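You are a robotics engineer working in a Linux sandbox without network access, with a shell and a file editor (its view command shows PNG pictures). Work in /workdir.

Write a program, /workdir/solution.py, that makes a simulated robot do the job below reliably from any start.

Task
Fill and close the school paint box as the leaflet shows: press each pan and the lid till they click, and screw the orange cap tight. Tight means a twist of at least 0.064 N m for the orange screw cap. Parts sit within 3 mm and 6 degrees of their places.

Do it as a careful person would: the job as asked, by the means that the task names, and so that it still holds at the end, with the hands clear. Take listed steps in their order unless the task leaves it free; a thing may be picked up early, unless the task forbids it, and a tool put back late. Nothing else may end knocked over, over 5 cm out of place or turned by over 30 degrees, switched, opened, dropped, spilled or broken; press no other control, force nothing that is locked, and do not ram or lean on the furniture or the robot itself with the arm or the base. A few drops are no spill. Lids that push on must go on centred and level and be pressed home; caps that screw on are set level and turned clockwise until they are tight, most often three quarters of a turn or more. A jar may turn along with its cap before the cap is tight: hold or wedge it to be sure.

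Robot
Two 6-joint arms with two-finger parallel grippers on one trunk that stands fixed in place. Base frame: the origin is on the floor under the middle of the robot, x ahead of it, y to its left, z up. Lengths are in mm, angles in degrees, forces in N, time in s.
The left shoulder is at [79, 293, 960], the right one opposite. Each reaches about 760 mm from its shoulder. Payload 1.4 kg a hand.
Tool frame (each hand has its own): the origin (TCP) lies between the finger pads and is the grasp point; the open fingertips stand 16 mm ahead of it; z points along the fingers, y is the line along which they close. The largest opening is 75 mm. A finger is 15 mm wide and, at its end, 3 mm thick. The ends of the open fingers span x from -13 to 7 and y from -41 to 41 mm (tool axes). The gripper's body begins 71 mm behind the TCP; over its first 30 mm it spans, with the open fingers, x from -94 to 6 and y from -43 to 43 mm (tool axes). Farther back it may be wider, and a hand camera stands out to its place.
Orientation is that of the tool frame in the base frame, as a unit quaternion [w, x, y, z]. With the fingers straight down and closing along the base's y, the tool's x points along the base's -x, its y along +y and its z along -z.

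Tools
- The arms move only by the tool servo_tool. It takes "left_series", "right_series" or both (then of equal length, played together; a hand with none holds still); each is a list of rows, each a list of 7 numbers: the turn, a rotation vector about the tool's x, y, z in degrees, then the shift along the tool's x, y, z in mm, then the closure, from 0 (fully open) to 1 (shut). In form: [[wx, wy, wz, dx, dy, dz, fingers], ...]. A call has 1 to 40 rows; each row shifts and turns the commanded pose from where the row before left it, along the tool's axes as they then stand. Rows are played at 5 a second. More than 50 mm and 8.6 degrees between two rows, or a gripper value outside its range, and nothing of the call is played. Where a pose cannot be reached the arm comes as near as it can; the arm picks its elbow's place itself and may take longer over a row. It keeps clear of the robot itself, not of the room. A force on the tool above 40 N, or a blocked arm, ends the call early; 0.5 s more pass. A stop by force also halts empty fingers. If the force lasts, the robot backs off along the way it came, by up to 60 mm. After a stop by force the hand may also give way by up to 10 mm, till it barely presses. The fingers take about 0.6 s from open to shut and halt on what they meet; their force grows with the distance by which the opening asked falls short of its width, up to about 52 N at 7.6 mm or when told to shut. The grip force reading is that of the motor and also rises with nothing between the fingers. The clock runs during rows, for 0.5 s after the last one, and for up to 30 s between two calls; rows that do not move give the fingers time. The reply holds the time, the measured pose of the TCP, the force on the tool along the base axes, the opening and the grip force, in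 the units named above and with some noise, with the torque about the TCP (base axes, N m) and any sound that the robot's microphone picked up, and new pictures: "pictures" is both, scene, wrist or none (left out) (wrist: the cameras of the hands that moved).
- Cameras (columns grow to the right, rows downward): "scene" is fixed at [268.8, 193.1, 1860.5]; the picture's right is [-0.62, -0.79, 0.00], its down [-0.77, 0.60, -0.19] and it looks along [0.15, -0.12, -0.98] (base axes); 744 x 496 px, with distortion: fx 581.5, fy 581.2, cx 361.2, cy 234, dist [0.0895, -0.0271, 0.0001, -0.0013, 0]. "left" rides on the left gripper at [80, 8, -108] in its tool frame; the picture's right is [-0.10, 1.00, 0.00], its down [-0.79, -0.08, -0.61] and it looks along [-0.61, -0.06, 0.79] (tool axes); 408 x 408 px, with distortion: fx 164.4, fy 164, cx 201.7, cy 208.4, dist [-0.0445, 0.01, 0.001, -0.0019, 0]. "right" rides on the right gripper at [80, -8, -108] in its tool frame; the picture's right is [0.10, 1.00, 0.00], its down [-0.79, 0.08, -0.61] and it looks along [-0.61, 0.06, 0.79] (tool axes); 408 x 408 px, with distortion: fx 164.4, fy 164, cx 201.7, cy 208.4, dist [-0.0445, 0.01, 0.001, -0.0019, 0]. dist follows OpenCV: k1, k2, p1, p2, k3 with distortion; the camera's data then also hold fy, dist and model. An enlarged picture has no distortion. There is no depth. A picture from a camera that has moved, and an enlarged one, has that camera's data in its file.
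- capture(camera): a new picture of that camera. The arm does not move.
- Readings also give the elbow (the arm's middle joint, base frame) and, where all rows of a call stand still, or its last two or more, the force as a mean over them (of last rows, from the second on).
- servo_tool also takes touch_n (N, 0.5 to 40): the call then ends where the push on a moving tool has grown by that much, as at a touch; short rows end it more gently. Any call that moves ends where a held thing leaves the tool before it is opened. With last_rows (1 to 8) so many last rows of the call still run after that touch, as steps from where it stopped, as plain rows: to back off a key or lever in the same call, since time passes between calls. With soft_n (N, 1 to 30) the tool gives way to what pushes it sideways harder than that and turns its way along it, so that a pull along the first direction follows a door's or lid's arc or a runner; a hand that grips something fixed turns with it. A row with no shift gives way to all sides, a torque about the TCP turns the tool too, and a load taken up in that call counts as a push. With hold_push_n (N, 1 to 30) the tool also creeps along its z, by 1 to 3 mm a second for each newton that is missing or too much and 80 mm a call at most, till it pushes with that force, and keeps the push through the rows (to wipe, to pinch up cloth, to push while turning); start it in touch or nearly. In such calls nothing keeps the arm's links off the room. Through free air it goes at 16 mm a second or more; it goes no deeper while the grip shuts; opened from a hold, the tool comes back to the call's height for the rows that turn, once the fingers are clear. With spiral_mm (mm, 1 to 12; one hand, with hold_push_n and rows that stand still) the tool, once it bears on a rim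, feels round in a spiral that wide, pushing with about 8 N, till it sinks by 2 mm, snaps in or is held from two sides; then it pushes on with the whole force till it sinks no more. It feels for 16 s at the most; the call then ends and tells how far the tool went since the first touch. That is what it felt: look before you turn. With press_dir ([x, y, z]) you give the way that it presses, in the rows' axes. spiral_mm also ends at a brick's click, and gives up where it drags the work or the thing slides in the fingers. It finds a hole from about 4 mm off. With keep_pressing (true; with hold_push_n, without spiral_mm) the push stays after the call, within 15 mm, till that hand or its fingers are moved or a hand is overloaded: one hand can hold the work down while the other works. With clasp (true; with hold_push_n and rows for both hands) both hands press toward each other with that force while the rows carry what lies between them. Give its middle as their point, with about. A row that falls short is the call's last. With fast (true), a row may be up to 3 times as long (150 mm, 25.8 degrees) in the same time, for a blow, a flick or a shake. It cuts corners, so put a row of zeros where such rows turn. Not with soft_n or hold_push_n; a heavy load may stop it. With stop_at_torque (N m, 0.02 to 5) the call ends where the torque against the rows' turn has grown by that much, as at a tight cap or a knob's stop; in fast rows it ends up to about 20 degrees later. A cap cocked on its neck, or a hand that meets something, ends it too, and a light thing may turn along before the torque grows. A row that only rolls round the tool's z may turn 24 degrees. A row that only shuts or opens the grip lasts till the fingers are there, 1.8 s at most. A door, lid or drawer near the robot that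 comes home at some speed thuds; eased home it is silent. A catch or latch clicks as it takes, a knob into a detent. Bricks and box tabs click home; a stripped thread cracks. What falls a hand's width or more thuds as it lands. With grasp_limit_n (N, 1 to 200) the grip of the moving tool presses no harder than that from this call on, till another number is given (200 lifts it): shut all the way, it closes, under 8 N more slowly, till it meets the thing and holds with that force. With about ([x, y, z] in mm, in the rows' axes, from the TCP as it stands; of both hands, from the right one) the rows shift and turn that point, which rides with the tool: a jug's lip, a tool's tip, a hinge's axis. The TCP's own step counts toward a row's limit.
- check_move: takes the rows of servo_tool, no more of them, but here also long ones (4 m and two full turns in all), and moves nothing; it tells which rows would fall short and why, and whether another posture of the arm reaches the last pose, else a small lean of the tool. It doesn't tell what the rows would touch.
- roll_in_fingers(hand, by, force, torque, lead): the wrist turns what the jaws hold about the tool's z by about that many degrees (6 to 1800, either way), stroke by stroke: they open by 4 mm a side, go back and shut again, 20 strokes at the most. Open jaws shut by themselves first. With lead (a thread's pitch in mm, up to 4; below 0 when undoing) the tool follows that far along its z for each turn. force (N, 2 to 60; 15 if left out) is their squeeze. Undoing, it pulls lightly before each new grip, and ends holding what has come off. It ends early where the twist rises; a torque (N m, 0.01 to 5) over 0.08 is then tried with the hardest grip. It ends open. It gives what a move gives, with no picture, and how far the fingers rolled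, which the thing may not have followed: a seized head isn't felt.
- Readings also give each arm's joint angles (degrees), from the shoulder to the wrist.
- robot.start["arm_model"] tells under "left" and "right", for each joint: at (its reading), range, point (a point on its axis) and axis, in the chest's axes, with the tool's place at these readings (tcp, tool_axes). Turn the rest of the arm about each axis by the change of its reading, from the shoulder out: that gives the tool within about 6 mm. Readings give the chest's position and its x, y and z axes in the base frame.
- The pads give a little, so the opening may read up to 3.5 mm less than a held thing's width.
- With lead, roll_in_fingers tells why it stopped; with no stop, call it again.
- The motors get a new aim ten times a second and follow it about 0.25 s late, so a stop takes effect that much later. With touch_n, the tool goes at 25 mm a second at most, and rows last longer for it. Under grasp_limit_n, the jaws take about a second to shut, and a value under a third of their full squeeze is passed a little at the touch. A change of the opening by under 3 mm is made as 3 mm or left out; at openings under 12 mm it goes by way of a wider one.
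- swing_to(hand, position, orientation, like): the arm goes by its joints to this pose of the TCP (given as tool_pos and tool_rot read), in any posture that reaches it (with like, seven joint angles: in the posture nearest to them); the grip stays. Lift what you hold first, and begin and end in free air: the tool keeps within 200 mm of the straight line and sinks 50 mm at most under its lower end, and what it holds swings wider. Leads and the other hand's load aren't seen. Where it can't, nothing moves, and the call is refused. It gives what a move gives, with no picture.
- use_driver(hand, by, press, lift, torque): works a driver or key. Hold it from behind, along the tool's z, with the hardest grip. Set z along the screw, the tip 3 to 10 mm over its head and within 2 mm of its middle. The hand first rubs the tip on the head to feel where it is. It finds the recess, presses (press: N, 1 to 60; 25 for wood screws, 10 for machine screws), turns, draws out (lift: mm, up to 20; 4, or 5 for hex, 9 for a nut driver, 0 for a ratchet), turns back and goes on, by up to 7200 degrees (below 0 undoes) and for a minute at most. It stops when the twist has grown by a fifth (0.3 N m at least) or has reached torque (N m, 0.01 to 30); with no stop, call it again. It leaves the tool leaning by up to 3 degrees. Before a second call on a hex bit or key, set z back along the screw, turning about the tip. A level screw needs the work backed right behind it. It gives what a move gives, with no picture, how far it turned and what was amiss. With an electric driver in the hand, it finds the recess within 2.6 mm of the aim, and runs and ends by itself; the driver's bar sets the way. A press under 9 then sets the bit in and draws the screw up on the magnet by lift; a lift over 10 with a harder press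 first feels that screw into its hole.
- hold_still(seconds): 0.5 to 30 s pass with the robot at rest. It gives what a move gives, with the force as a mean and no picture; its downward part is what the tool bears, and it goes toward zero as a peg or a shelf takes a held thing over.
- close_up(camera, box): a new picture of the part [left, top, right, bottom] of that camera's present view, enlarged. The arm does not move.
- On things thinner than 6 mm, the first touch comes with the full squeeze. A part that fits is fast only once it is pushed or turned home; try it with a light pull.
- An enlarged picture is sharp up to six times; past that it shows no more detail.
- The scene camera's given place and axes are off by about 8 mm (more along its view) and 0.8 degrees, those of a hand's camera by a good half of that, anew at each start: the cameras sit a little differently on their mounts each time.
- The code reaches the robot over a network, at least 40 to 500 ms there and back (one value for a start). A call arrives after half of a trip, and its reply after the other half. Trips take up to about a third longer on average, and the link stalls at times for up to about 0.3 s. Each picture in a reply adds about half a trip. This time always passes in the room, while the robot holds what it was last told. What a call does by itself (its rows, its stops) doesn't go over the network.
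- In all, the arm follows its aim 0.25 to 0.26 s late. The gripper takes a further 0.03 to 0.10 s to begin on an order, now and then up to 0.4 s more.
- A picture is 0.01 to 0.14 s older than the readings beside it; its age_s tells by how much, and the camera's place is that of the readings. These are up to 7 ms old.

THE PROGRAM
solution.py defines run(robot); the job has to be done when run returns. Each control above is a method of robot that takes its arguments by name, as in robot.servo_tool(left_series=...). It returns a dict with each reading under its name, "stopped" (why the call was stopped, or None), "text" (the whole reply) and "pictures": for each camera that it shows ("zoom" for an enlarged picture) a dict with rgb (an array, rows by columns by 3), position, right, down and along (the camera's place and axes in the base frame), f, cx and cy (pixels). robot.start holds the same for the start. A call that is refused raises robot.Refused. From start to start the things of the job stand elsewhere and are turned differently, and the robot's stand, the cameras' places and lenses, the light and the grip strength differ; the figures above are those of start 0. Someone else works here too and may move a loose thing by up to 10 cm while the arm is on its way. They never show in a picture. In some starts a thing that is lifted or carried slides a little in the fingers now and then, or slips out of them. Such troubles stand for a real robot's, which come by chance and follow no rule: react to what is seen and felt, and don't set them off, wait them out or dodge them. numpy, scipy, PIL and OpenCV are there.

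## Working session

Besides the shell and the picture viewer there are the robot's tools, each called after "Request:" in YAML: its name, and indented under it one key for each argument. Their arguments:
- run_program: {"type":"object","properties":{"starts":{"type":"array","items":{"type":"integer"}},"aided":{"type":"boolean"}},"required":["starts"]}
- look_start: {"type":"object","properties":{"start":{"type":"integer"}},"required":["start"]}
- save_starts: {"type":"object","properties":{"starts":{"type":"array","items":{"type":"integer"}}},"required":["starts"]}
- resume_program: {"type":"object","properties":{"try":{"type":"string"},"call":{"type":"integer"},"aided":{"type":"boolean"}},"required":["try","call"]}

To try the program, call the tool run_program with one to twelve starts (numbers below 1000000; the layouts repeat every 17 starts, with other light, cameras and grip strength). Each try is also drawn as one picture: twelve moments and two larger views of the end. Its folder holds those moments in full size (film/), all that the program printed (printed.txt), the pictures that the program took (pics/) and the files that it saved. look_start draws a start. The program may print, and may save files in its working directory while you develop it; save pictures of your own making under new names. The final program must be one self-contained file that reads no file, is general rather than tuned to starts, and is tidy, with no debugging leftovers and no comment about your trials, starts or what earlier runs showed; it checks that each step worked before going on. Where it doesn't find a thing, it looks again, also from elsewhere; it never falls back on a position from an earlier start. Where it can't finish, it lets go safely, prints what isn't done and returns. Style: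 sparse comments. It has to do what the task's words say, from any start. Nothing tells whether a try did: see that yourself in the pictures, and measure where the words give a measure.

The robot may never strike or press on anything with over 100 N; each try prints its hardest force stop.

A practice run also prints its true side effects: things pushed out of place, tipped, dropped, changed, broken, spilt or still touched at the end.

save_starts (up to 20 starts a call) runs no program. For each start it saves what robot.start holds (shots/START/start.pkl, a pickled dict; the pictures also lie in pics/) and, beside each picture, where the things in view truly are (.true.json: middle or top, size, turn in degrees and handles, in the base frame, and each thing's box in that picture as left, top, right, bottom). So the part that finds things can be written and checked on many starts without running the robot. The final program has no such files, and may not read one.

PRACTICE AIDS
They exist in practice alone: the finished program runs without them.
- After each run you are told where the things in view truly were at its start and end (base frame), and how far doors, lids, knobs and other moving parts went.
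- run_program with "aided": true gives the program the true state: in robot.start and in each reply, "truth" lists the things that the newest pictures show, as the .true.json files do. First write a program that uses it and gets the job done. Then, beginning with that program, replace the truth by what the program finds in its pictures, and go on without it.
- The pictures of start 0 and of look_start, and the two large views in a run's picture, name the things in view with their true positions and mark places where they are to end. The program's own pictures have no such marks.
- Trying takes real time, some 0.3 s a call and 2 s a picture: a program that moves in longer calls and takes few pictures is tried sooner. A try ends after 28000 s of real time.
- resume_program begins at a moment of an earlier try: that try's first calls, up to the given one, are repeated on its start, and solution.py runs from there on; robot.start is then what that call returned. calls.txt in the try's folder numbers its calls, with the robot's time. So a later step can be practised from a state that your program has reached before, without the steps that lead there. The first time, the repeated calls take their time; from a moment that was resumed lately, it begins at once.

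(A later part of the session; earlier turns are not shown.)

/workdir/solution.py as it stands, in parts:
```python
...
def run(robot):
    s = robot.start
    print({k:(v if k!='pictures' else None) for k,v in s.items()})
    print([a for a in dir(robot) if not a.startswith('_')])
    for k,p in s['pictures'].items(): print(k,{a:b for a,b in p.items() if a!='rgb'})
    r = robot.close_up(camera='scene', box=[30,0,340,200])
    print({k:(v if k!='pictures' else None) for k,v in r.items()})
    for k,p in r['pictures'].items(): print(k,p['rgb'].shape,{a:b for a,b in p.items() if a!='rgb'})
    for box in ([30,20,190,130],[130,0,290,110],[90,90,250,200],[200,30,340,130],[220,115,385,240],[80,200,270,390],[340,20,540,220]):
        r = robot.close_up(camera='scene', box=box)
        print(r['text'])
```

View /workdir/runs/002_start0/film.png

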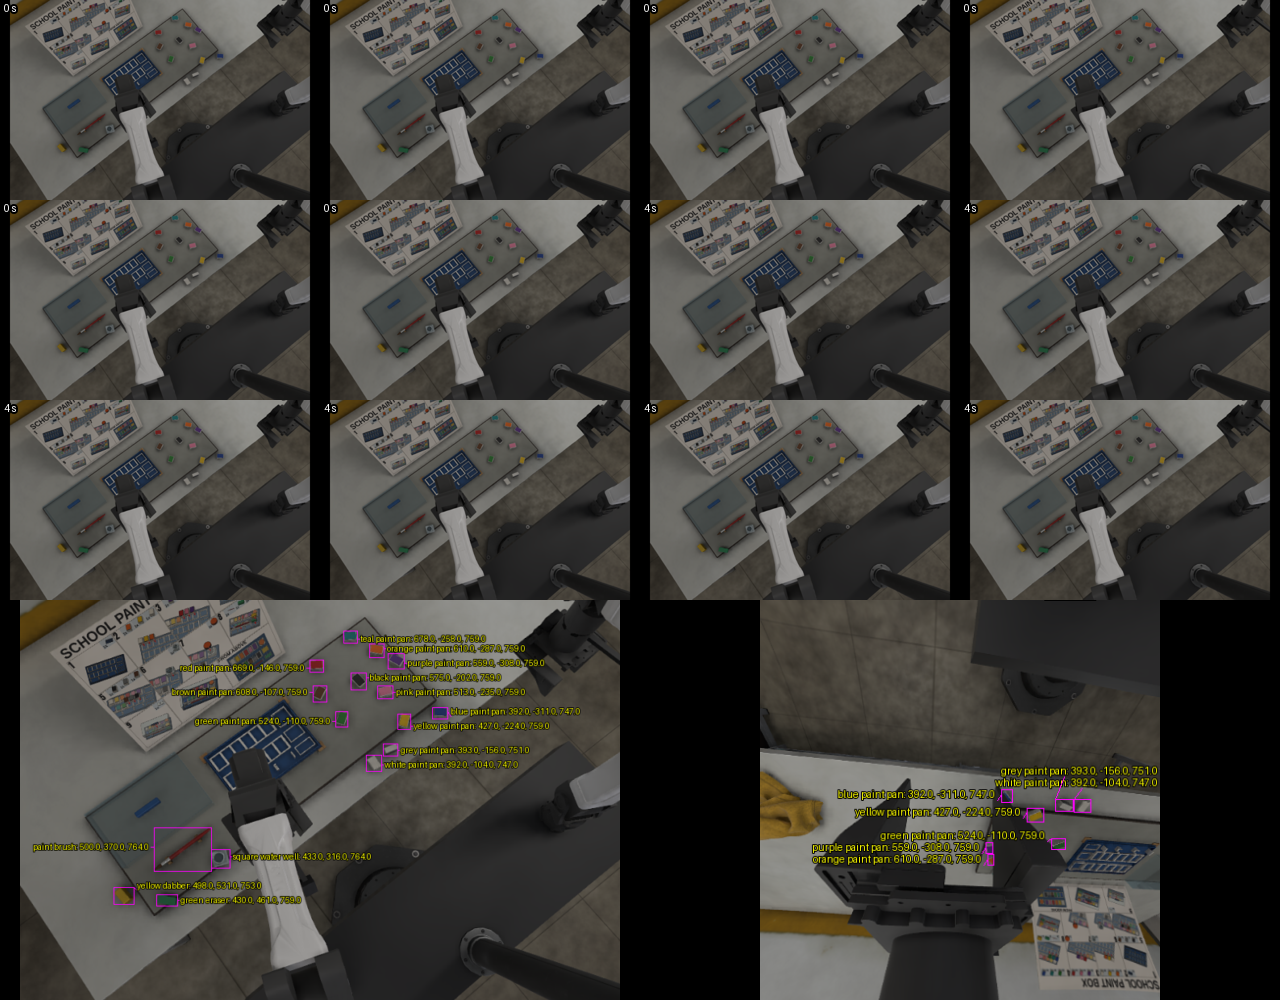

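View /workdir/runs/002_start0/pics/001_zoom.png

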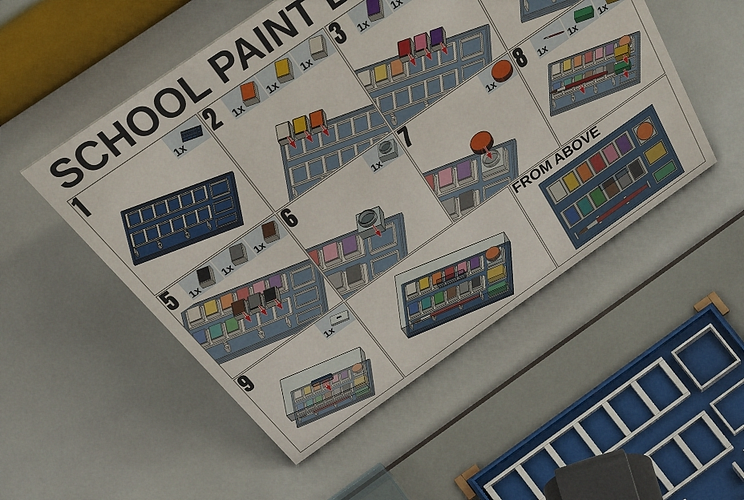

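View /workdir/runs/002_start0/pics/002_zoom.png

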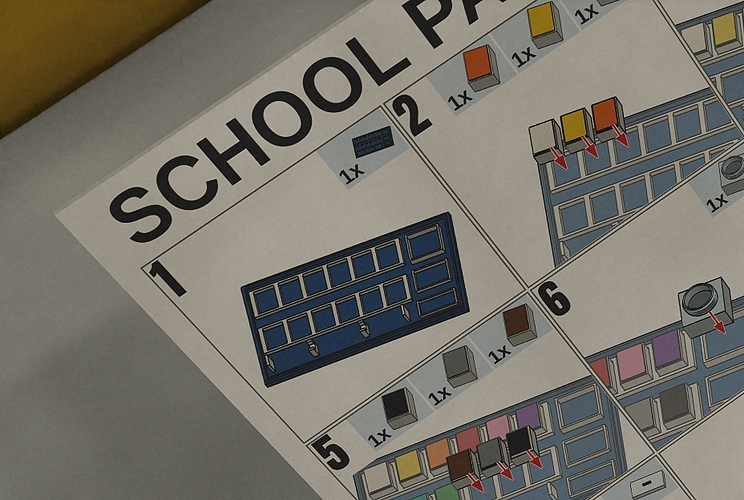

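View /workdir/runs/002_start0/pics/003_zoom.png

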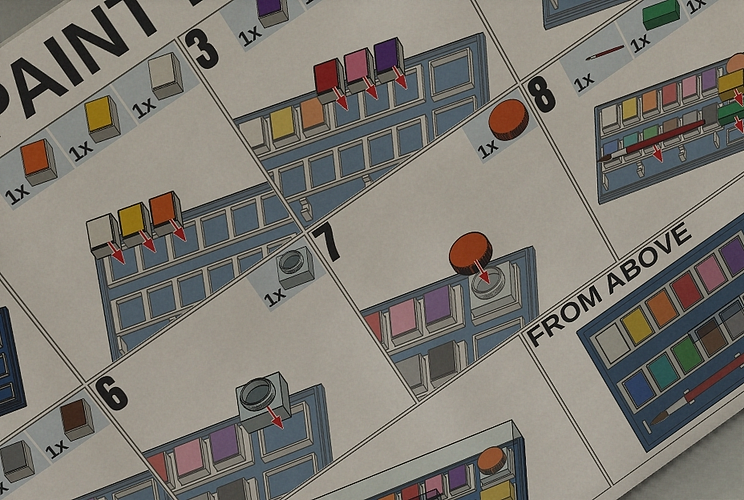

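View /workdir/runs/002_start0/pics/004_zoom.png

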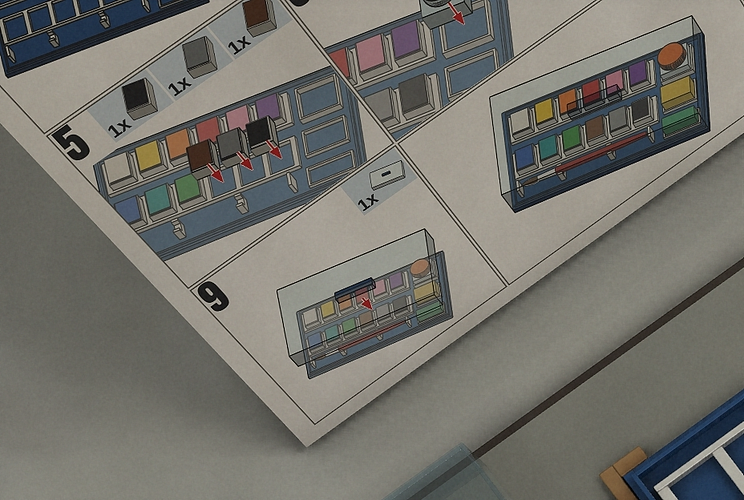

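View /workdir/runs/002_start0/pics/005_zoom.png

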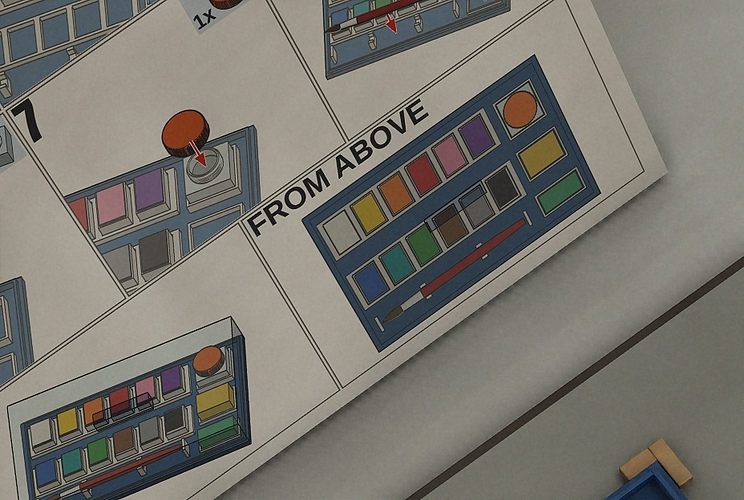

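View /workdir/runs/002_start0/pics/006_zoom.png

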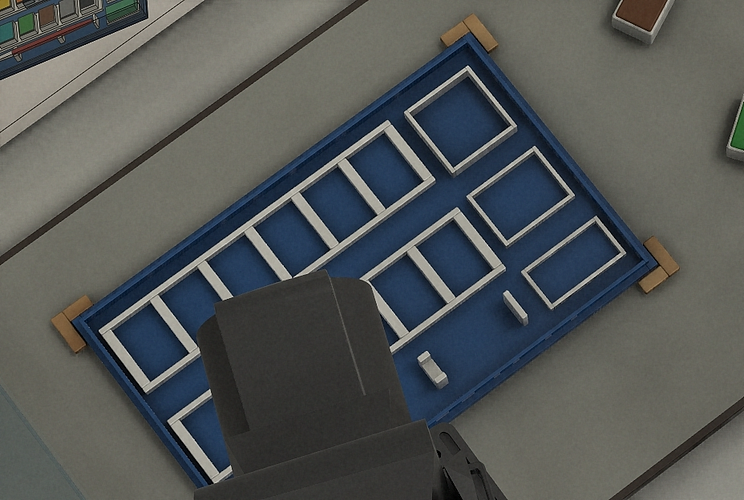

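View /workdir/runs/002_start0/pics/007_zoom.png

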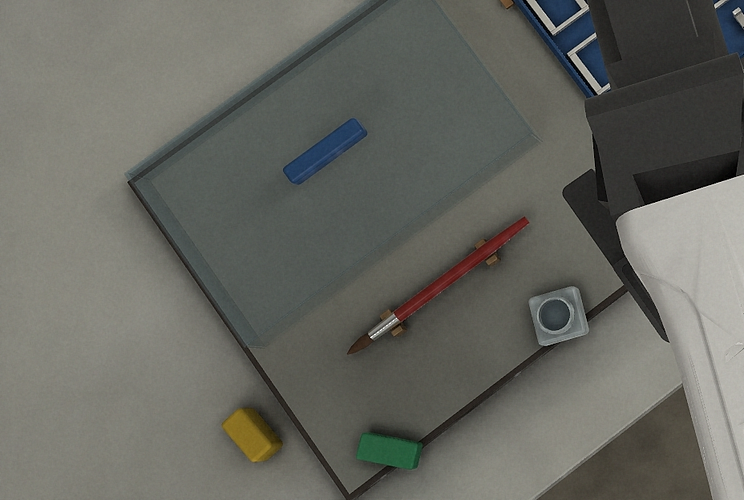

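View /workdir/runs/002_start0/pics/008_zoom.png

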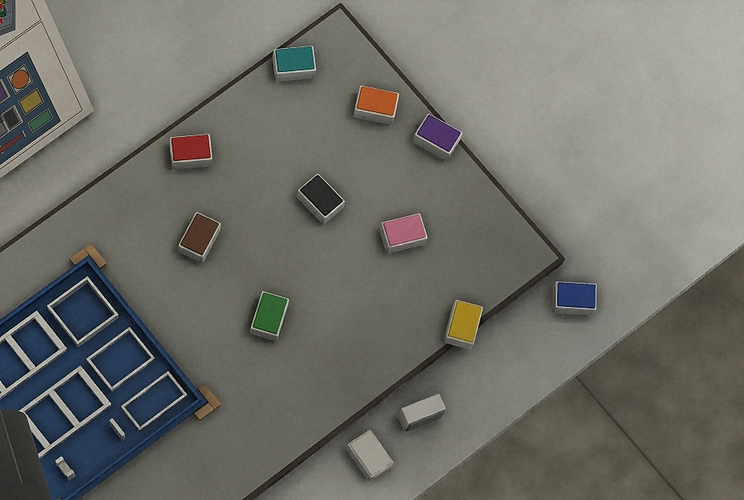

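```bash
cd /workdir; ls shots/1 shots/1/pics; python3 - <<'E'
import pickle, json, numpy as np
from PIL import Image
ims=[]
for i in range(17):
    s=pickle.load(open(f'shots/{i}/start.pkl','rb'))
    p=s['pictures']['scene']
    print(i,p['rgb'].shape,p['position'],p['along'],p['right'],round(p['f'],1), s['left_tool_pos'], s['right_tool_pos'], s['chest position'], s['chest axes'][0])
    ims.append(p['rgb'])
for k in range(0,17,6):
    sub=ims[k:k+6]
    while len(sub)<6: sub.append(np.zeros_like(ims[0]))
    Image.fromarray(np.vstack([np.hstack(sub[j:j+2]) for j in (0,2,4)])).save(f'/tmp/m{k}.png')
for i in range(17):
    th={}
    for c in ('scene','left','right'):
        for t in json.load(open(f'shots/{i}/pics/000_{c}.true.json'))['things']: th[t['name']]=t
    print('---',i,len(th))
    print('; '.join(f"{n.replace(' paint pan','')} {[int(v) for v in t['centre']]} y{int(t['yaw'])}"+(f" T{t['tilt']}" if t['tilt'] else '') for n,t in th.items()))
E
```

```text
shots/1:
pics
start.pkl

shots/1/pics:
000_left.json
000_left.png
000_left.true.json
000_right.json
000_right.png
000_right.true.json
000_scene.json
000_scene.png
000_scene.true.json
0 (496, 744, 3) [ 268.8  193.1 1860.5] [ 0.152  -0.1186 -0.9812] [-0.6152 -0.7884  0.    ] 581.5 [348.9, 186.3, 966.0] [275.0, -447.6, 963.2] [0.0, -0.1, 960.0] [1.0, 0.0004, 0.0]
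1 (496, 744, 3) [ 293.   153.2 1870.2] [ 0.0804 -0.1213 -0.9894] [-0.8335 -0.5525  0.    ] 396.4 [270.6, 448.0, 995.0] [339.6, -199.8, 966.1] [-0.0, -0.0, 960.0] [1.0, 0.0, 0.0]
2 (496, 744, 3) [ 323.  -353.6 1884.2] [ 0.1516  0.2452 -0.9576] [ 0.8506 -0.5258  0.    ] 441.7 [290.8, 417.3, 967.4] [225.2, -503.5, 965.1] [-0.0, -0.1, 960.0] [1.0, 0.0, 0.0]
3 (496, 744, 3) [ 273.8  -22.4 1865.9] [ 0.196  -0.0147 -0.9805] [-0.0746 -0.9972  0.    ] 576.2 [282.2, 431.7, 964.6] [236.2, -489.7, 965.5] [0.1, 0.1, 960.1] [1.0, 0.0, 0.0]
4 (496, 744, 3) [ 194.1  142.3 1851.5] [ 0.0976 -0.1748 -0.9798] [-0.8732 -0.4873  0.    ] 481.2 [274.0, -4.6, 967.2] [350.2, -287.6, 967.2] [-0.2, -0.1, 960.1] [1.0, 0.0, 0.0]
5 (496, 744, 3) [ 148.9  927.8 1141.8] [ 0.2347 -0.9063 -0.3514] [-0.9681 -0.2507  0.    ] 688.7 [302.8, 140.7, 966.3] [309.4, -122.8, 966.5] [-0.2, 0.0, 959.9] [1.0, 0.0, 0.0]
6 (496, 744, 3) [ 277.9   93.7 1891.4] [ 0.1007 -0.0802 -0.9917] [-0.6232 -0.7821  0.    ] 544.3 [315.5, 112.2, 966.1] [259.5, -468.1, 965.7] [0.1, -0.0, 960.1] [1.0, 0.0, 0.0]
7 (496, 744, 3) [ -54.   868.1 1098.8] [ 0.5268 -0.8043 -0.275 ] [-0.8365 -0.5479  0.    ] 688.7 [319.9, 91.2, 966.6] [248.8, -477.8, 965.1] [0.1, 0.0, 960.1] [1.0, 0.0004, 0.0]
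8 (496, 744, 3) [ -78.9   98.1 2139.9] [ 0.4306 -0.0796 -0.899 ] [-0.1819 -0.9833  0.    ] 688.7 [312.7, 114.9, 966.6] [239.1, -486.4, 1011.8] [-0.1, -0.1, 960.1] [1.0, 0.0004, 0.0]
9 (496, 744, 3) [ 281.7  261.7 1807. ] [ 0.1984 -0.2668 -0.9431] [-0.8024 -0.5968  0.    ] 463.6 [269.1, 48.3, 966.5] [355.4, -257.6, 966.3] [-0.2, 0.1, 960.0] [1.0, 0.0, 0.0]
10 (496, 744, 3) [ 236.   117.1 1918.7] [ 0.1663 -0.0457 -0.985 ] [-0.2649 -0.9643  0.    ] 558.2 [332.8, 211.7, 966.2] [278.0, -439.6, 964.3] [0.0, 0.1, 960.0] [1.0, 0.0, 0.0]
11 (496, 744, 3) [ 321.1  221.  1855.1] [ 0.1725 -0.1657 -0.971 ] [-0.6927 -0.7212  0.    ] 446.1 [300.7, 143.6, 1019.6] [258.9, -467.3, 964.8] [-0.2, 0.1, 960.0] [1.0, 0.0004, 0.0]
12 (496, 744, 3) [ 234.5  224.  1892.7] [ 0.2217 -0.1658 -0.9609] [-0.599  -0.8007  0.    ] 595.5 [337.9, 203.3, 966.1] [270.1, -449.4, 1003.0] [-0.1, 0.0, 960.0] [1.0, 0.0004, 0.0]
13 (496, 744, 3) [ 107.8   70.6 2186.3] [ 0.2699 -0.1166 -0.9558] [-0.3967 -0.918   0.    ] 688.7 [272.8, 15.1, 966.5] [195.9, -519.5, 998.4] [-0.1, 0.0, 960.0] [1.0, 0.0, 0.0]
14 (496, 744, 3) [ 243.2   55.4 1861.7] [ 0.187  -0.1127 -0.9759] [-0.5164 -0.8564  0.    ] 533.6 [258.9, 85.1, 997.7] [254.1, -473.1, 965.1] [-0.2, -0.1, 960.0] [1.0, 0.0004, 0.0]
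15 (496, 744, 3) [ 253.8  820.3 1288.4] [ 0.1176 -0.8566 -0.5025] [-0.9907 -0.136   0.    ] 547.1 [272.6, -22.5, 967.2] [312.8, -300.1, 966.3] [0.1, -0.1, 959.9] [1.0, 0.0, 0.0]
16 (496, 744, 3) [ 223.3  326.7 1840.3] [ 0.1755 -0.2579 -0.9501] [-0.8267 -0.5627  0.    ] 432.6 [297.5, 152.7, 966.3] [265.8, -462.0, 964.6] [0.1, -0.1, 959.9] [1.0, 0.0004, 0.0]
--- 0 16
paint brush [500, 370, 764] y-90 T10; yellow dabber [498, 531, 753] y6 T90; green eraser [430, 461, 759] y41; square water well [433, 316, 764] y68; white [392, -104, 747] y85; yellow [427, -224, 759] y-144; orange [610, -287, 759] y130; red [669, -146, 759] y-32; pink [513, -235, 759] y-23; purple [559, -308, 759] y111; blue [392, -311, 747] y-42; teal [678, -258, 759] y148; green [524, -110, 759] y35; brown [608, -107, 759] y25; grey [393, -156, 751] y162 T90; black [575, -202, 759] y94
--- 1 16
paint brush [451, 420, 764] y-90 T10; yellow dabber [399, 570, 755] y-172 T32; green eraser [375, 137, 759] y-165; square water well [390, 407, 764] y-165; white [491, -272, 759] y150; yellow [435, -44, 759] y104; orange [595, -109, 759] y-90; red [581, -269, 759] y-2; pink [627, -270, 759] y-171; purple [347, -155, 747] y-12; blue [443, -126, 759] y-170; teal [497, -68, 759] y-66; green [347, -257, 751] y151 T90; brown [550, -57, 759] y127; grey [540, -178, 759] y114; black [341, -81, 747] y-149
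--- 2 16
paint brush [501, 320, 764] y-90 T10; yellow dabber [499, 447, 761] y114; green eraser [424, 358, 759] y86; square water well [444, 259, 764] y-54; white [565, -373, 759] y-141; yellow [671, -213, 759] y-154; orange [649, -387, 754] y2 T30; red [648, -145, 759] y-33; pink [670, -323, 759] y-52; purple [438, -254, 759] y-29; blue [441, -172, 759] y-18; teal [579, -294, 759] y16; green [391, -308, 747] y-121; brown [506, -224, 759] y-131; grey [388, -211, 747] y32; black [449, -382, 756] y-42 T37
--- 3 16
paint brush [501, 270, 764] y-90 T10; yellow dabber [402, 292, 754] y103 T29; green eraser [483, 423, 754] y96 T19; square water well [696, 47, 764] y-44; white [582, -188, 759] y-104; yellow [559, -279, 759] y-170; orange [643, -386, 759] y-88; red [429, -197, 759] y27; pink [399, -323, 747] y-151; purple [630, -214, 759] y-34; blue [630, -285, 759] y158; teal [681, -312, 759] y-117; green [476, -227, 759] y-96; brown [519, -266, 759] y7; grey [423, -376, 759] y-166; black [525, -189, 759] y-91
--- 4 16
paint brush [401, 270, 764] y-90 T10; yellow dabber [397, 429, 753] y159 T90; green eraser [463, 205, 759] y124; square water well [259, 213, 752] y169 T180; white [331, -279, 759] y-14; yellow [377, -282, 759] y40; orange [487, -336, 759] y138; red [511, -268, 759] y135; pink [288, -410, 747] y122; purple [366, -189, 759] y-70; blue [489, -203, 759] y13; teal [468, -423, 759] y149; green [312, -363, 756] y101 T52; brown [561, -424, 759] y75; grey [421, -202, 759] y12; black [303, -192, 747] y162
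--- 5 16
paint brush [351, 370, 764] y-90 T10; yellow dabber [294, 227, 761] y-33; green eraser [307, 153, 759] y25; square water well [251, 290, 758] y-1 T23; white [238, -143, 747] y-42; yellow [363, -236, 759] y21; orange [497, -99, 759] y52; red [410, -95, 759] y-90; pink [434, -223, 759] y150; purple [500, -163, 759] y-28; blue [237, -200, 747] y154; teal [341, -323, 759] y-96; green [284, -184, 759] y-88; brown [241, -255, 747] y65; grey [306, -251, 759] y-147; black [402, -290, 759] y-115
--- 6 16
paint brush [501, 370, 764] y-90 T10; yellow dabber [426, 514, 758] y-58 T26; green eraser [460, 225, 759] y-103; square water well [461, 372, 764] y-107; white [525, -292, 759] y57; yellow [466, -299, 759] y92; orange [649, -241, 759] y117; red [586, -86, 759] y155; pink [523, -150, 759] y-6; purple [572, -218, 759] y55; blue [579, -138, 759] y-99; teal [422, -235, 759] y-62; green [482, -96, 759] y47; brown [662, -102, 759] y-69; grey [650, -166, 759] y69; black [424, -157, 759] y-116
--- 7 16
paint brush [450, 370, 764] y-90 T10; yellow dabber [532, 274, 761] y-117; green eraser [391, 500, 759] y-128; square water well [350, 266, 758] y-166 T25; white [397, -348, 751] y41 T90; yellow [462, -272, 759] y178; orange [388, -120, 759] y100; red [546, -108, 759] y151; pink [483, -214, 759] y-147; purple [594, -209, 759] y-84; blue [466, -125, 759] y-108; teal [564, -255, 759] y-122; green [542, -200, 759] y62; brown [510, -308, 759] y109; grey [374, -210, 759] y47; black [340, -264, 747] y33
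--- 8 16
paint brush [450, 320, 764] y-90 T10; yellow dabber [404, 464, 758] y65 T27; green eraser [377, 237, 759] y113; square water well [407, 88, 764] y-151; white [536, -346, 759] y-45; yellow [355, -261, 747] y165; orange [598, -243, 759] y-90; red [510, -145, 759] y-90; pink [623, -335, 759] y-7; purple [528, -220, 759] y85; blue [432, -246, 759] y150; teal [557, -266, 759] y-180; green [343, -201, 747] y95; brown [608, -179, 759] y31; grey [351, -346, 747] y-21; black [410, -162, 759] y128
--- 9 16
paint brush [451, 270, 764] y-90 T10; yellow dabber [384, 391, 761] y-119; green eraser [580, 157, 759] y76; square water well [381, 289, 764] y21; white [518, -421, 759] y11; yellow [352, -188, 747] y-33; orange [607, -272, 759] y-134; red [351, -415, 747] y17; pink [573, -350, 759] y-114; purple [446, -216, 759] y89; blue [437, -326, 759] y-180; teal [521, -370, 759] y6; green [547, -254, 759] y17; brown [625, -196, 759] y-5; grey [498, -265, 759] y-91; black [338, -330, 747] y-35
--- 10 16
paint brush [451, 420, 764] y-90 T10; yellow dabber [362, 543, 758] y168 T31; green eraser [365, 409, 758] y151 T32; square water well [388, 119, 764] y-129; white [498, -270, 759] y94; yellow [559, -135, 759] y-111; orange [631, -55, 759] y60; red [347, -156, 747] y95; pink [590, -260, 759] y93; purple [602, -177, 759] y91; blue [348, -35, 747] y-131; teal [556, -190, 759] y17; green [458, -39, 759] y-41; brown [528, -60, 759] y54; grey [477, -196, 759] y57; black [371, -218, 759] y151
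--- 11 16
paint brush [500, 370, 764] y-90 T10; yellow dabber [411, 444, 758] y-16 T28; green eraser [426, 326, 759] y-139; square water well [471, 257, 764] y-72; white [669, -365, 747] y-91 T180; yellow [508, -217, 759] y-42; orange [508, -292, 759] y4; red [410, -154, 754] y90 T34; pink [652, -228, 759] y76; purple [506, -122, 759] y2; blue [557, -102, 759] y92; teal [398, -307, 751] y135 T90; green [394, -103, 747] y-97; brown [602, -140, 759] y-177; grey [586, -240, 759] y62; black [427, -232, 759] y135
--- 12 16
paint brush [500, 370, 764] y-90 T10; yellow dabber [483, 525, 755] y109 T22; green eraser [449, 440, 759] y68; square water well [353, 21, 757] y-25 T137; white [651, -183, 759] y86; yellow [387, -288, 747] y-123; orange [458, -85, 759] y105; red [390, -91, 747] y0; pink [498, -230, 759] y-38; purple [557, -180, 759] y-153; blue [533, -115, 759] y4; teal [594, -293, 759] y-26; green [431, -226, 759] y180; brown [622, -114, 759] y-123; grey [482, -171, 759] y29; black [664, -282, 759] y-31
--- 13 16
paint brush [451, 220, 764] y-90 T10; yellow dabber [372, 340, 761] y51; green eraser [378, 155, 759] y143; square water well [641, 42, 764] y-110; white [384, -327, 759] y-155; yellow [342, -251, 747] y-60; orange [598, -277, 759] y-150; red [501, -456, 759] y-155; pink [589, -486, 755] y12 T36; purple [350, -452, 747] y-87; blue [545, -377, 759] y18; teal [597, -342, 759] y-130; green [584, -433, 759] y-55; brown [451, -238, 759] y-137; grey [379, -382, 759] y179; black [484, -371, 759] y-172
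--- 14 16
paint brush [500, 320, 764] y-90 T10; yellow dabber [442, 462, 758] y-90 T39; green eraser [442, 295, 759] y-106; square water well [373, 383, 752] y103 T180; white [671, -247, 759] y-131; yellow [401, -217, 751] y169 T90; orange [396, -275, 751] y-139 T90; red [628, -373, 759] y90; pink [537, -281, 759] y58; purple [389, -343, 747] y70; blue [619, -270, 759] y34; teal [649, -194, 759] y-152; green [542, -139, 759] y92; brown [580, -386, 754] y161 T27; grey [593, -156, 759] y-169; black [462, -255, 759] y-118
--- 15 16
paint brush [351, 270, 764] y-90 T10; yellow dabber [292, 376, 761] y-177; green eraser [273, 166, 759] y13; square water well [272, 107, 764] y38; white [260, -408, 755] y72 T34; yellow [363, -329, 759] y-36; orange [521, -237, 759] y8; red [362, -273, 759] y171; pink [491, -424, 759] y-113; purple [344, -396, 759] y-18; blue [474, -252, 759] y79; teal [530, -319, 759] y28; green [278, -274, 759] y97; brown [454, -187, 759] y53; grey [455, -369, 759] y-30; black [254, -349, 747] y-11
--- 16 16
paint brush [400, 370, 764] y-90 T10; yellow dabber [304, 462, 756] y26 T20; green eraser [350, 523, 754] y110 T18; square water well [361, 328, 764] y13; white [423, -240, 759] y-155; yellow [578, -270, 759] y11; orange [465, -89, 759] y-38; red [338, -86, 759] y-59; pink [477, -237, 759] y-26; purple [401, -100, 759] y129; blue [294, -299, 747] y43; teal [530, -298, 759] y86; green [577, -331, 757] y158 T38; brown [515, -108, 759] y-145; grey [381, -318, 759] y-69; black [323, -246, 759] y-31
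```

View /tmp/m0.png

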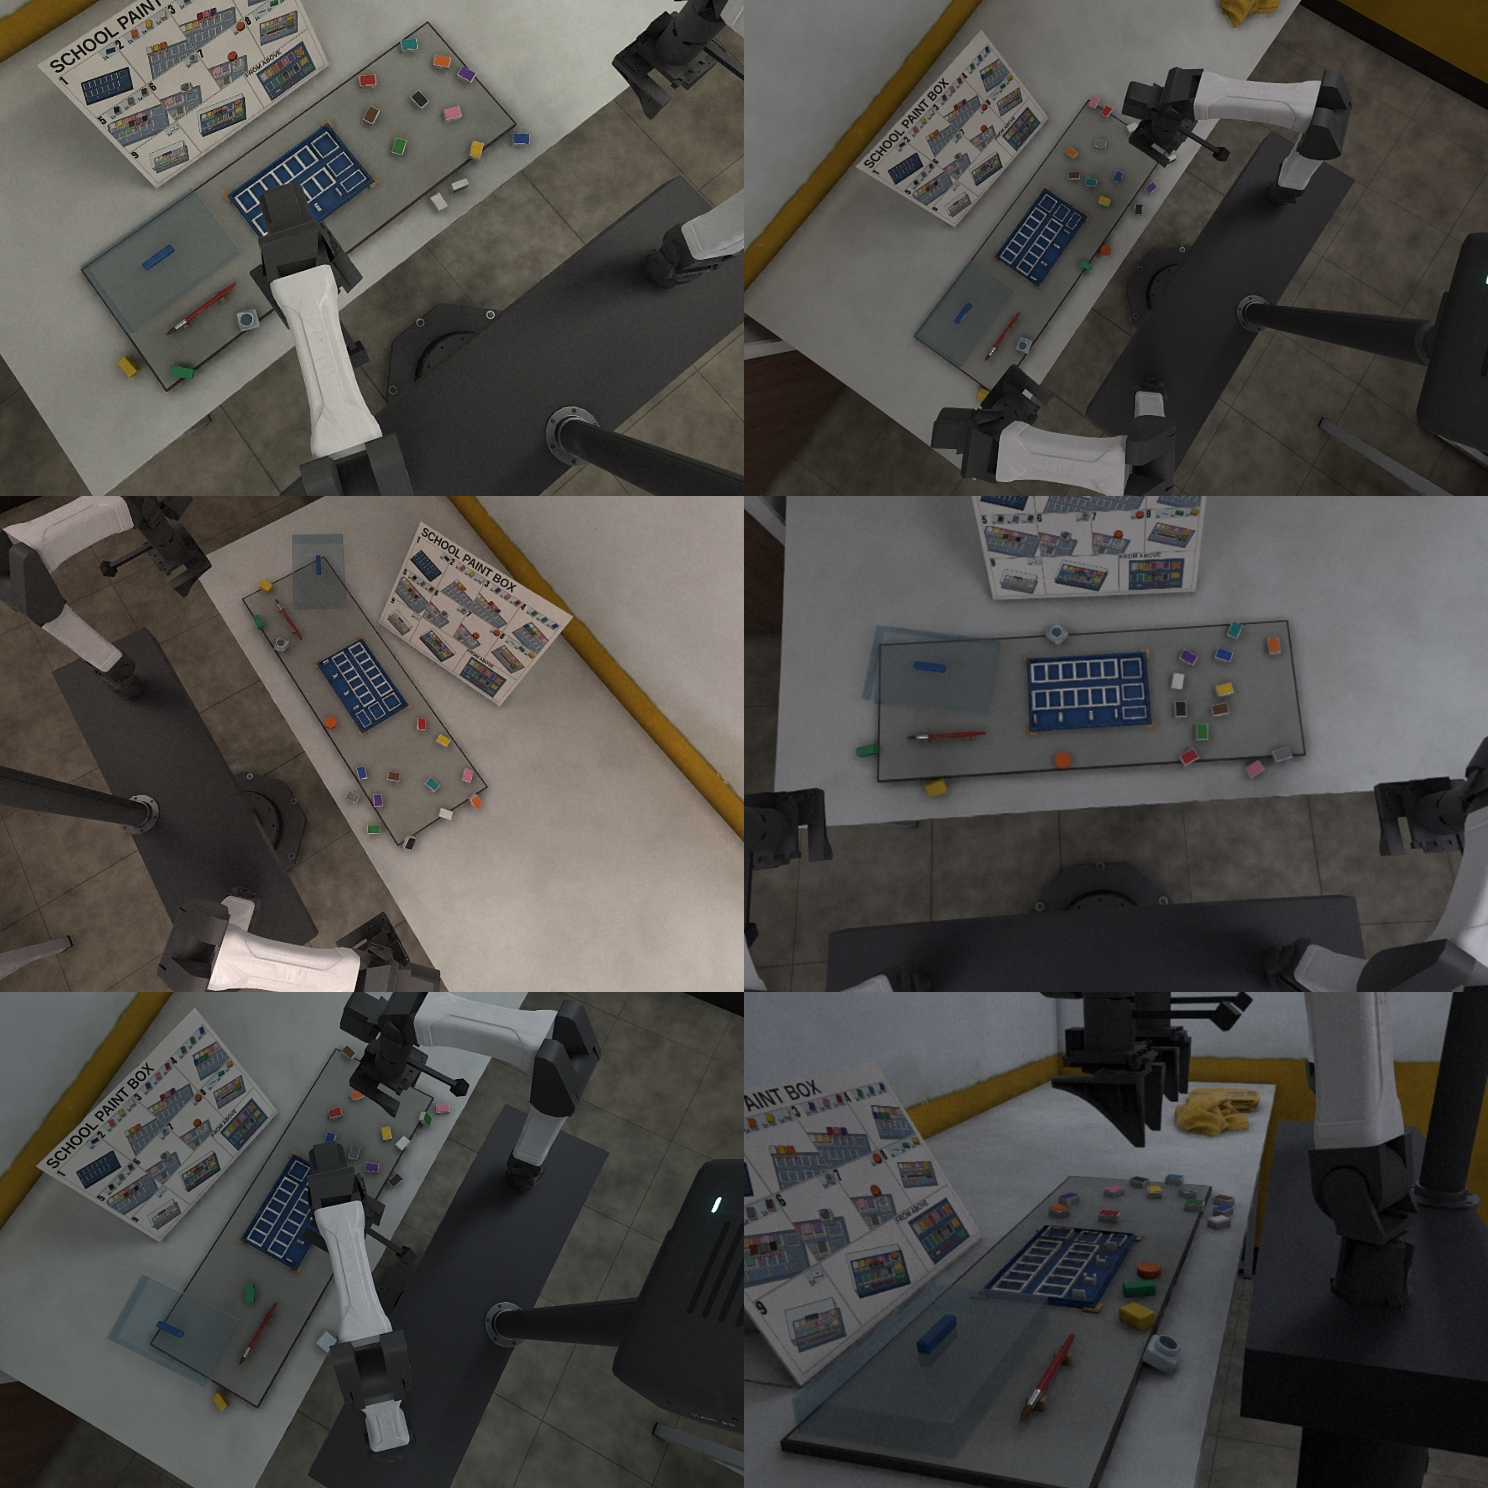

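View /tmp/m6.png

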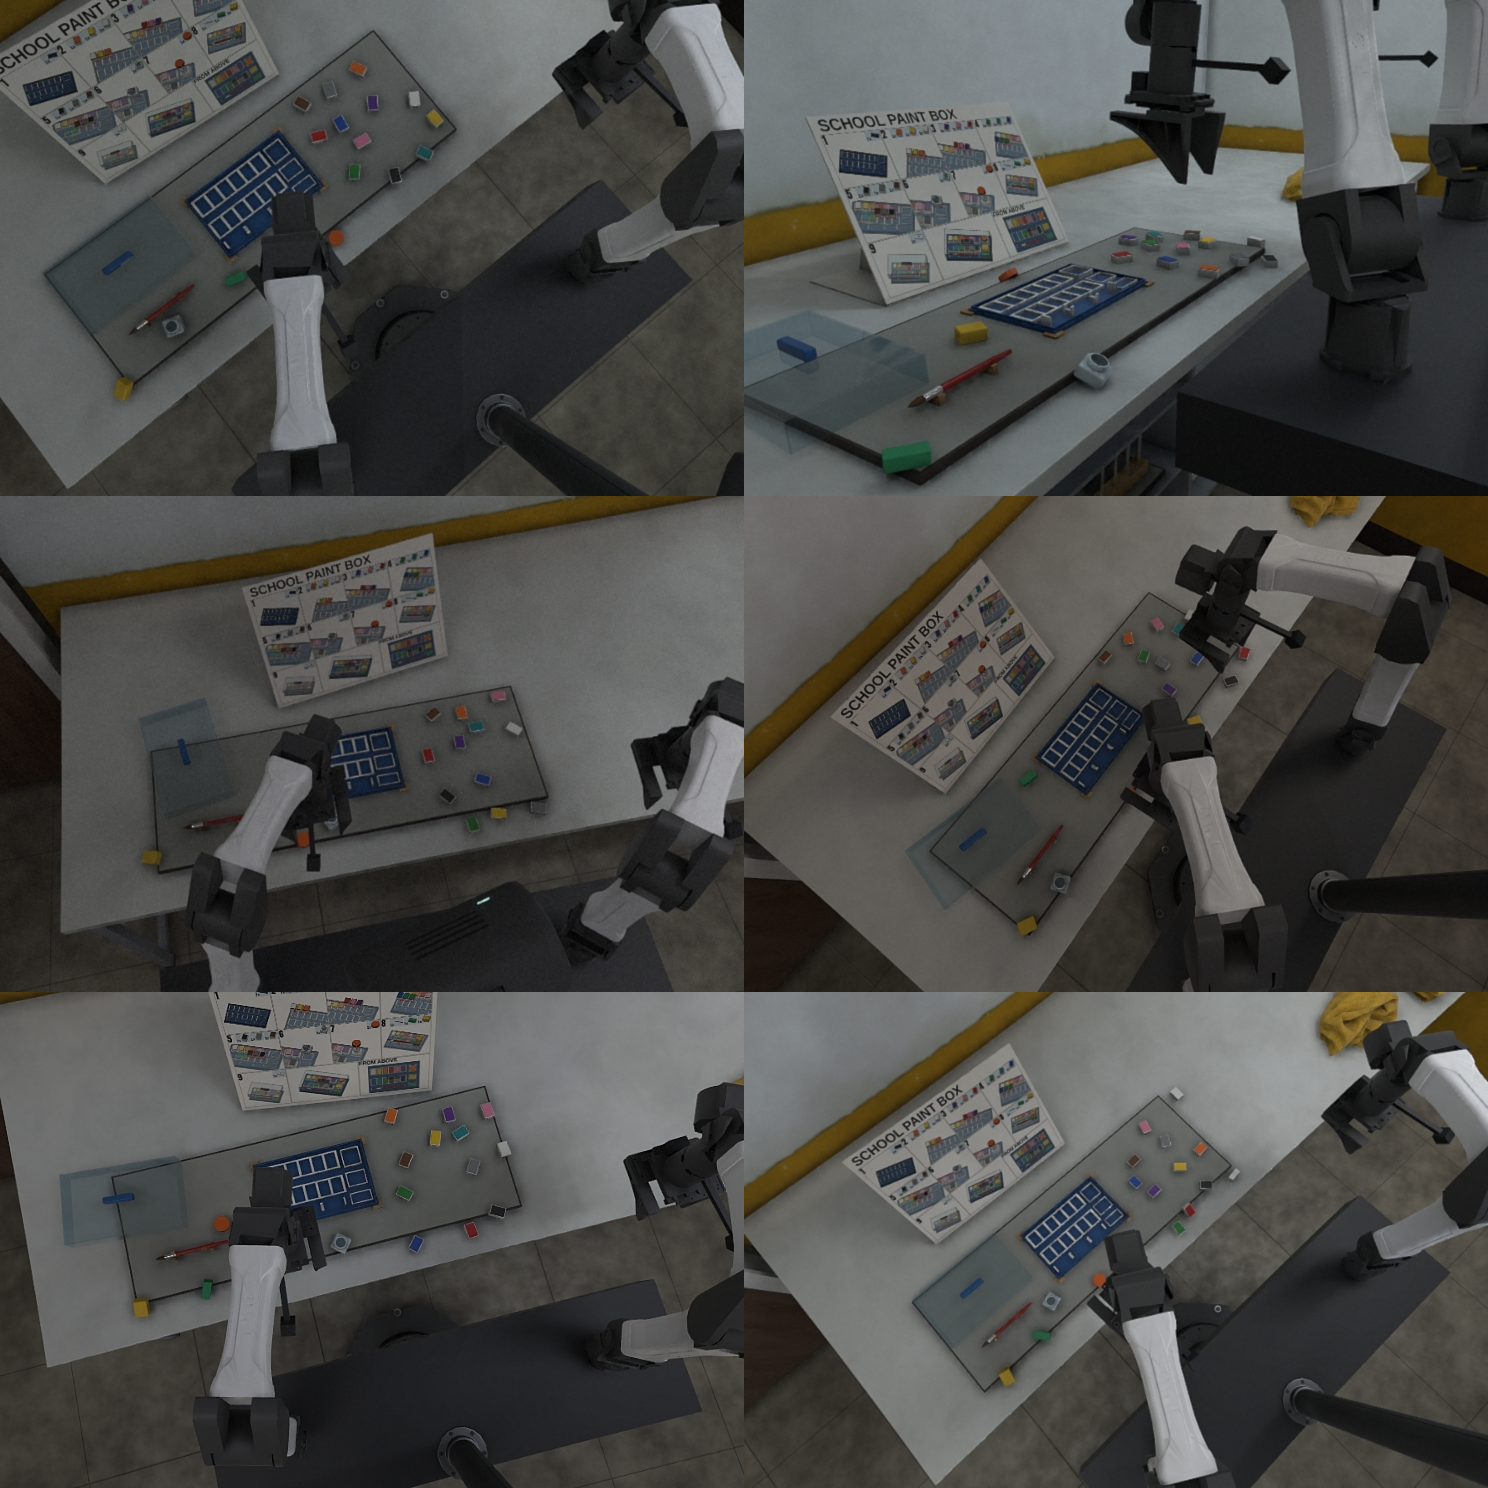

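View /tmp/m12.png

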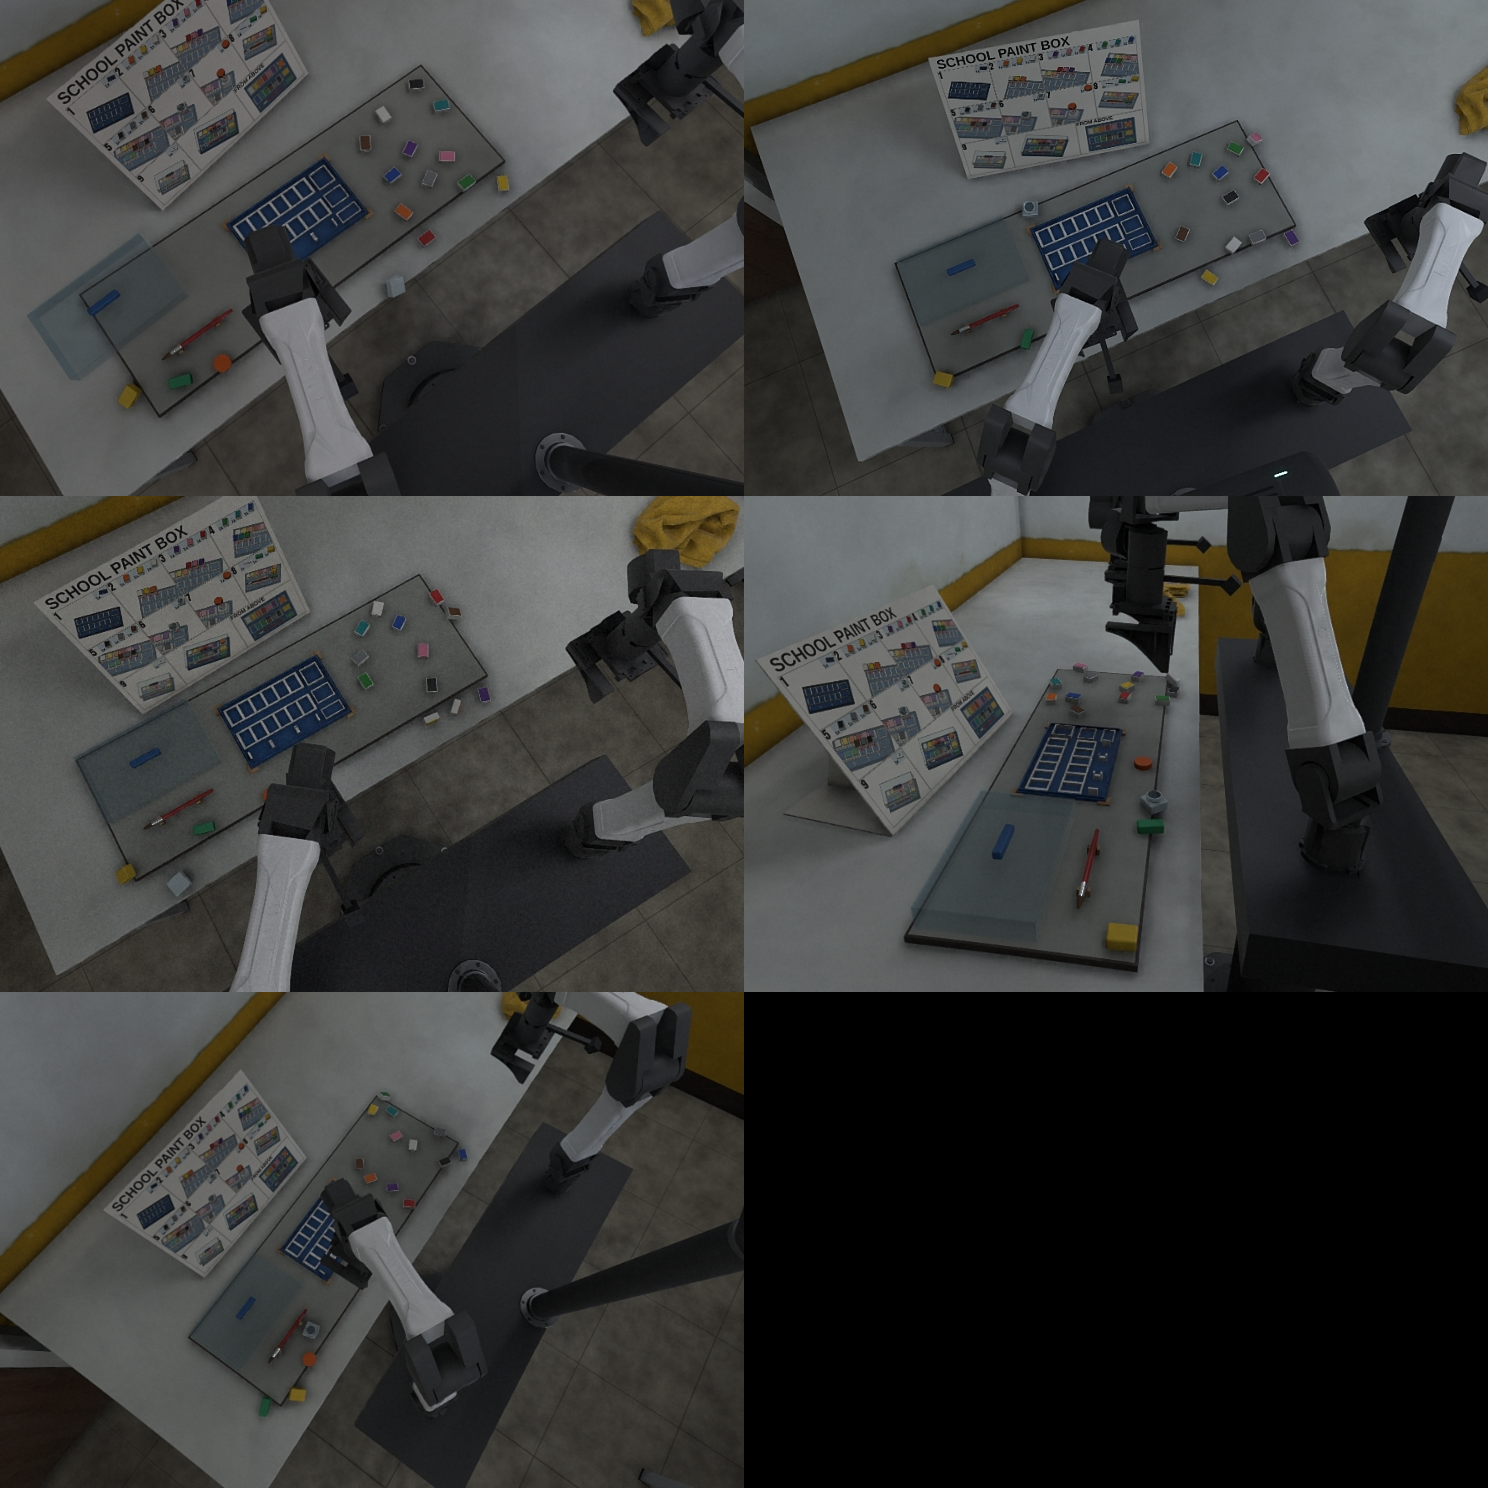

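```bash
cd /workdir; mkdir -p dev; cat > solution.py <<'E'
import numpy as np, pickle, time
from scipy.spatial.transform import Rotation as Ro
def pose(r,h):
    q=r[h+'_tool_rot']; return np.array(r[h+'_tool_pos']), Ro.from_quat([q[1],q[2],q[3],q[0]]).as_matrix()
DOWN=np.array([[-1,0,0],[0,1,0],[0,0,-1.]])
def run(robot):
    s = robot.start
    cmd={h:pose(s,h) for h in ('left','right')}
    def go(h,p,R,g=0,pics=None,n=None,**kw):
        p0,R0=cmd[h]; p=np.array(p,float)
        rv=Ro.from_matrix(R0.T@R).as_rotvec()
        n=n or int(max(1,np.ceil(np.linalg.norm(p-p0)/35),np.ceil(np.degrees(np.linalg.norm(rv))/7)))
        rows=[];Rc=R0
        for i in range(n):
            rows.append([*np.degrees(rv/n),*(Rc.T@(p-p0)/n),g]); Rc=Rc@Ro.from_rotvec(rv/n).as_matrix()
        t=time.time()
        if pics: kw['pictures']=pics
        r=robot.servo_tool(**{h+'_series':rows},**kw)
        cmd[h]=(p,R)
        pm,Rm=pose(r,h)
        print(h,'n',n,'cmd',p.round(1),'err',(pm-p).round(1),np.degrees(Ro.from_matrix(Rm@R.T).as_rotvec()).round(2),'F',r[h+'_wrist_force'],r[h+'_moment'],r['stopped'],'t',r['time'],'real %.1f'%(time.time()-t))
        return r
    r=go('left',[300,400,966],DOWN)
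    print(r['text'])
    r=go('right',[450,-100,950],DOWN)
    for d in ([0,0,0],[0,0,0],[1,0,0],[1,0,0],[1,0,0],[1,0,0],[-1,0,0],[-1,0,0],[-1,0,0],[-1,0,0],[-1,0,0],[-1,0,0],[-1,0,0],[-1,0,0],[0,1,0],[0,1,0],[0,1,0],[0,1,0],[0,1,0],[0,-1,0],[0,-1,0],[0,-1,0],[0,-1,0],[0,-1,0],[0,0,1],[0,0,1],[0,0,1],[0,0,1],[0,0,1],[0,0,1]):
        r=go('right',cmd['right'][0]+np.array(d)*2,DOWN)
    r=go('right',[500,80,860],DOWN,pics='both')
    print(r['text'])
    t=time.time()
    z=robot.close_up(camera='right',box=[102,102,306,306]); print(z['text'],z['pictures']['zoom']['rgb'].shape,time.time()-t)
    z=robot.close_up(camera='right',box=[0,0,408,408]); print(z['text'],z['pictures']['zoom']['rgb'].shape)
    z=robot.close_up(camera='right',box=[100,150,300,250]); print(z['text'],z['pictures']['zoom']['rgb'].shape)
    r=go('right',[500,80,860],DOWN,g=0.6,n=4,pics='wrist')
    z=robot.close_up(camera='right',box=[152,152,256,256]); print(z['text'],z['pictures']['zoom']['rgb'].shape)
    R=Ro.from_rotvec([0,np.radians(35),0]).as_matrix()@DOWN
    r=go('right',[480,80,860],R,g=0,pics='both')
    print(r['text'])
    z=robot.close_up(camera='right',box=[102,52,306,256]); print(z['text'],z['pictures']['zoom']['rgb'].shape)
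    print(robot.check_move(right_series=[[0,0,0,0,500,0,0]]))
E
```

```text
(no output)
```

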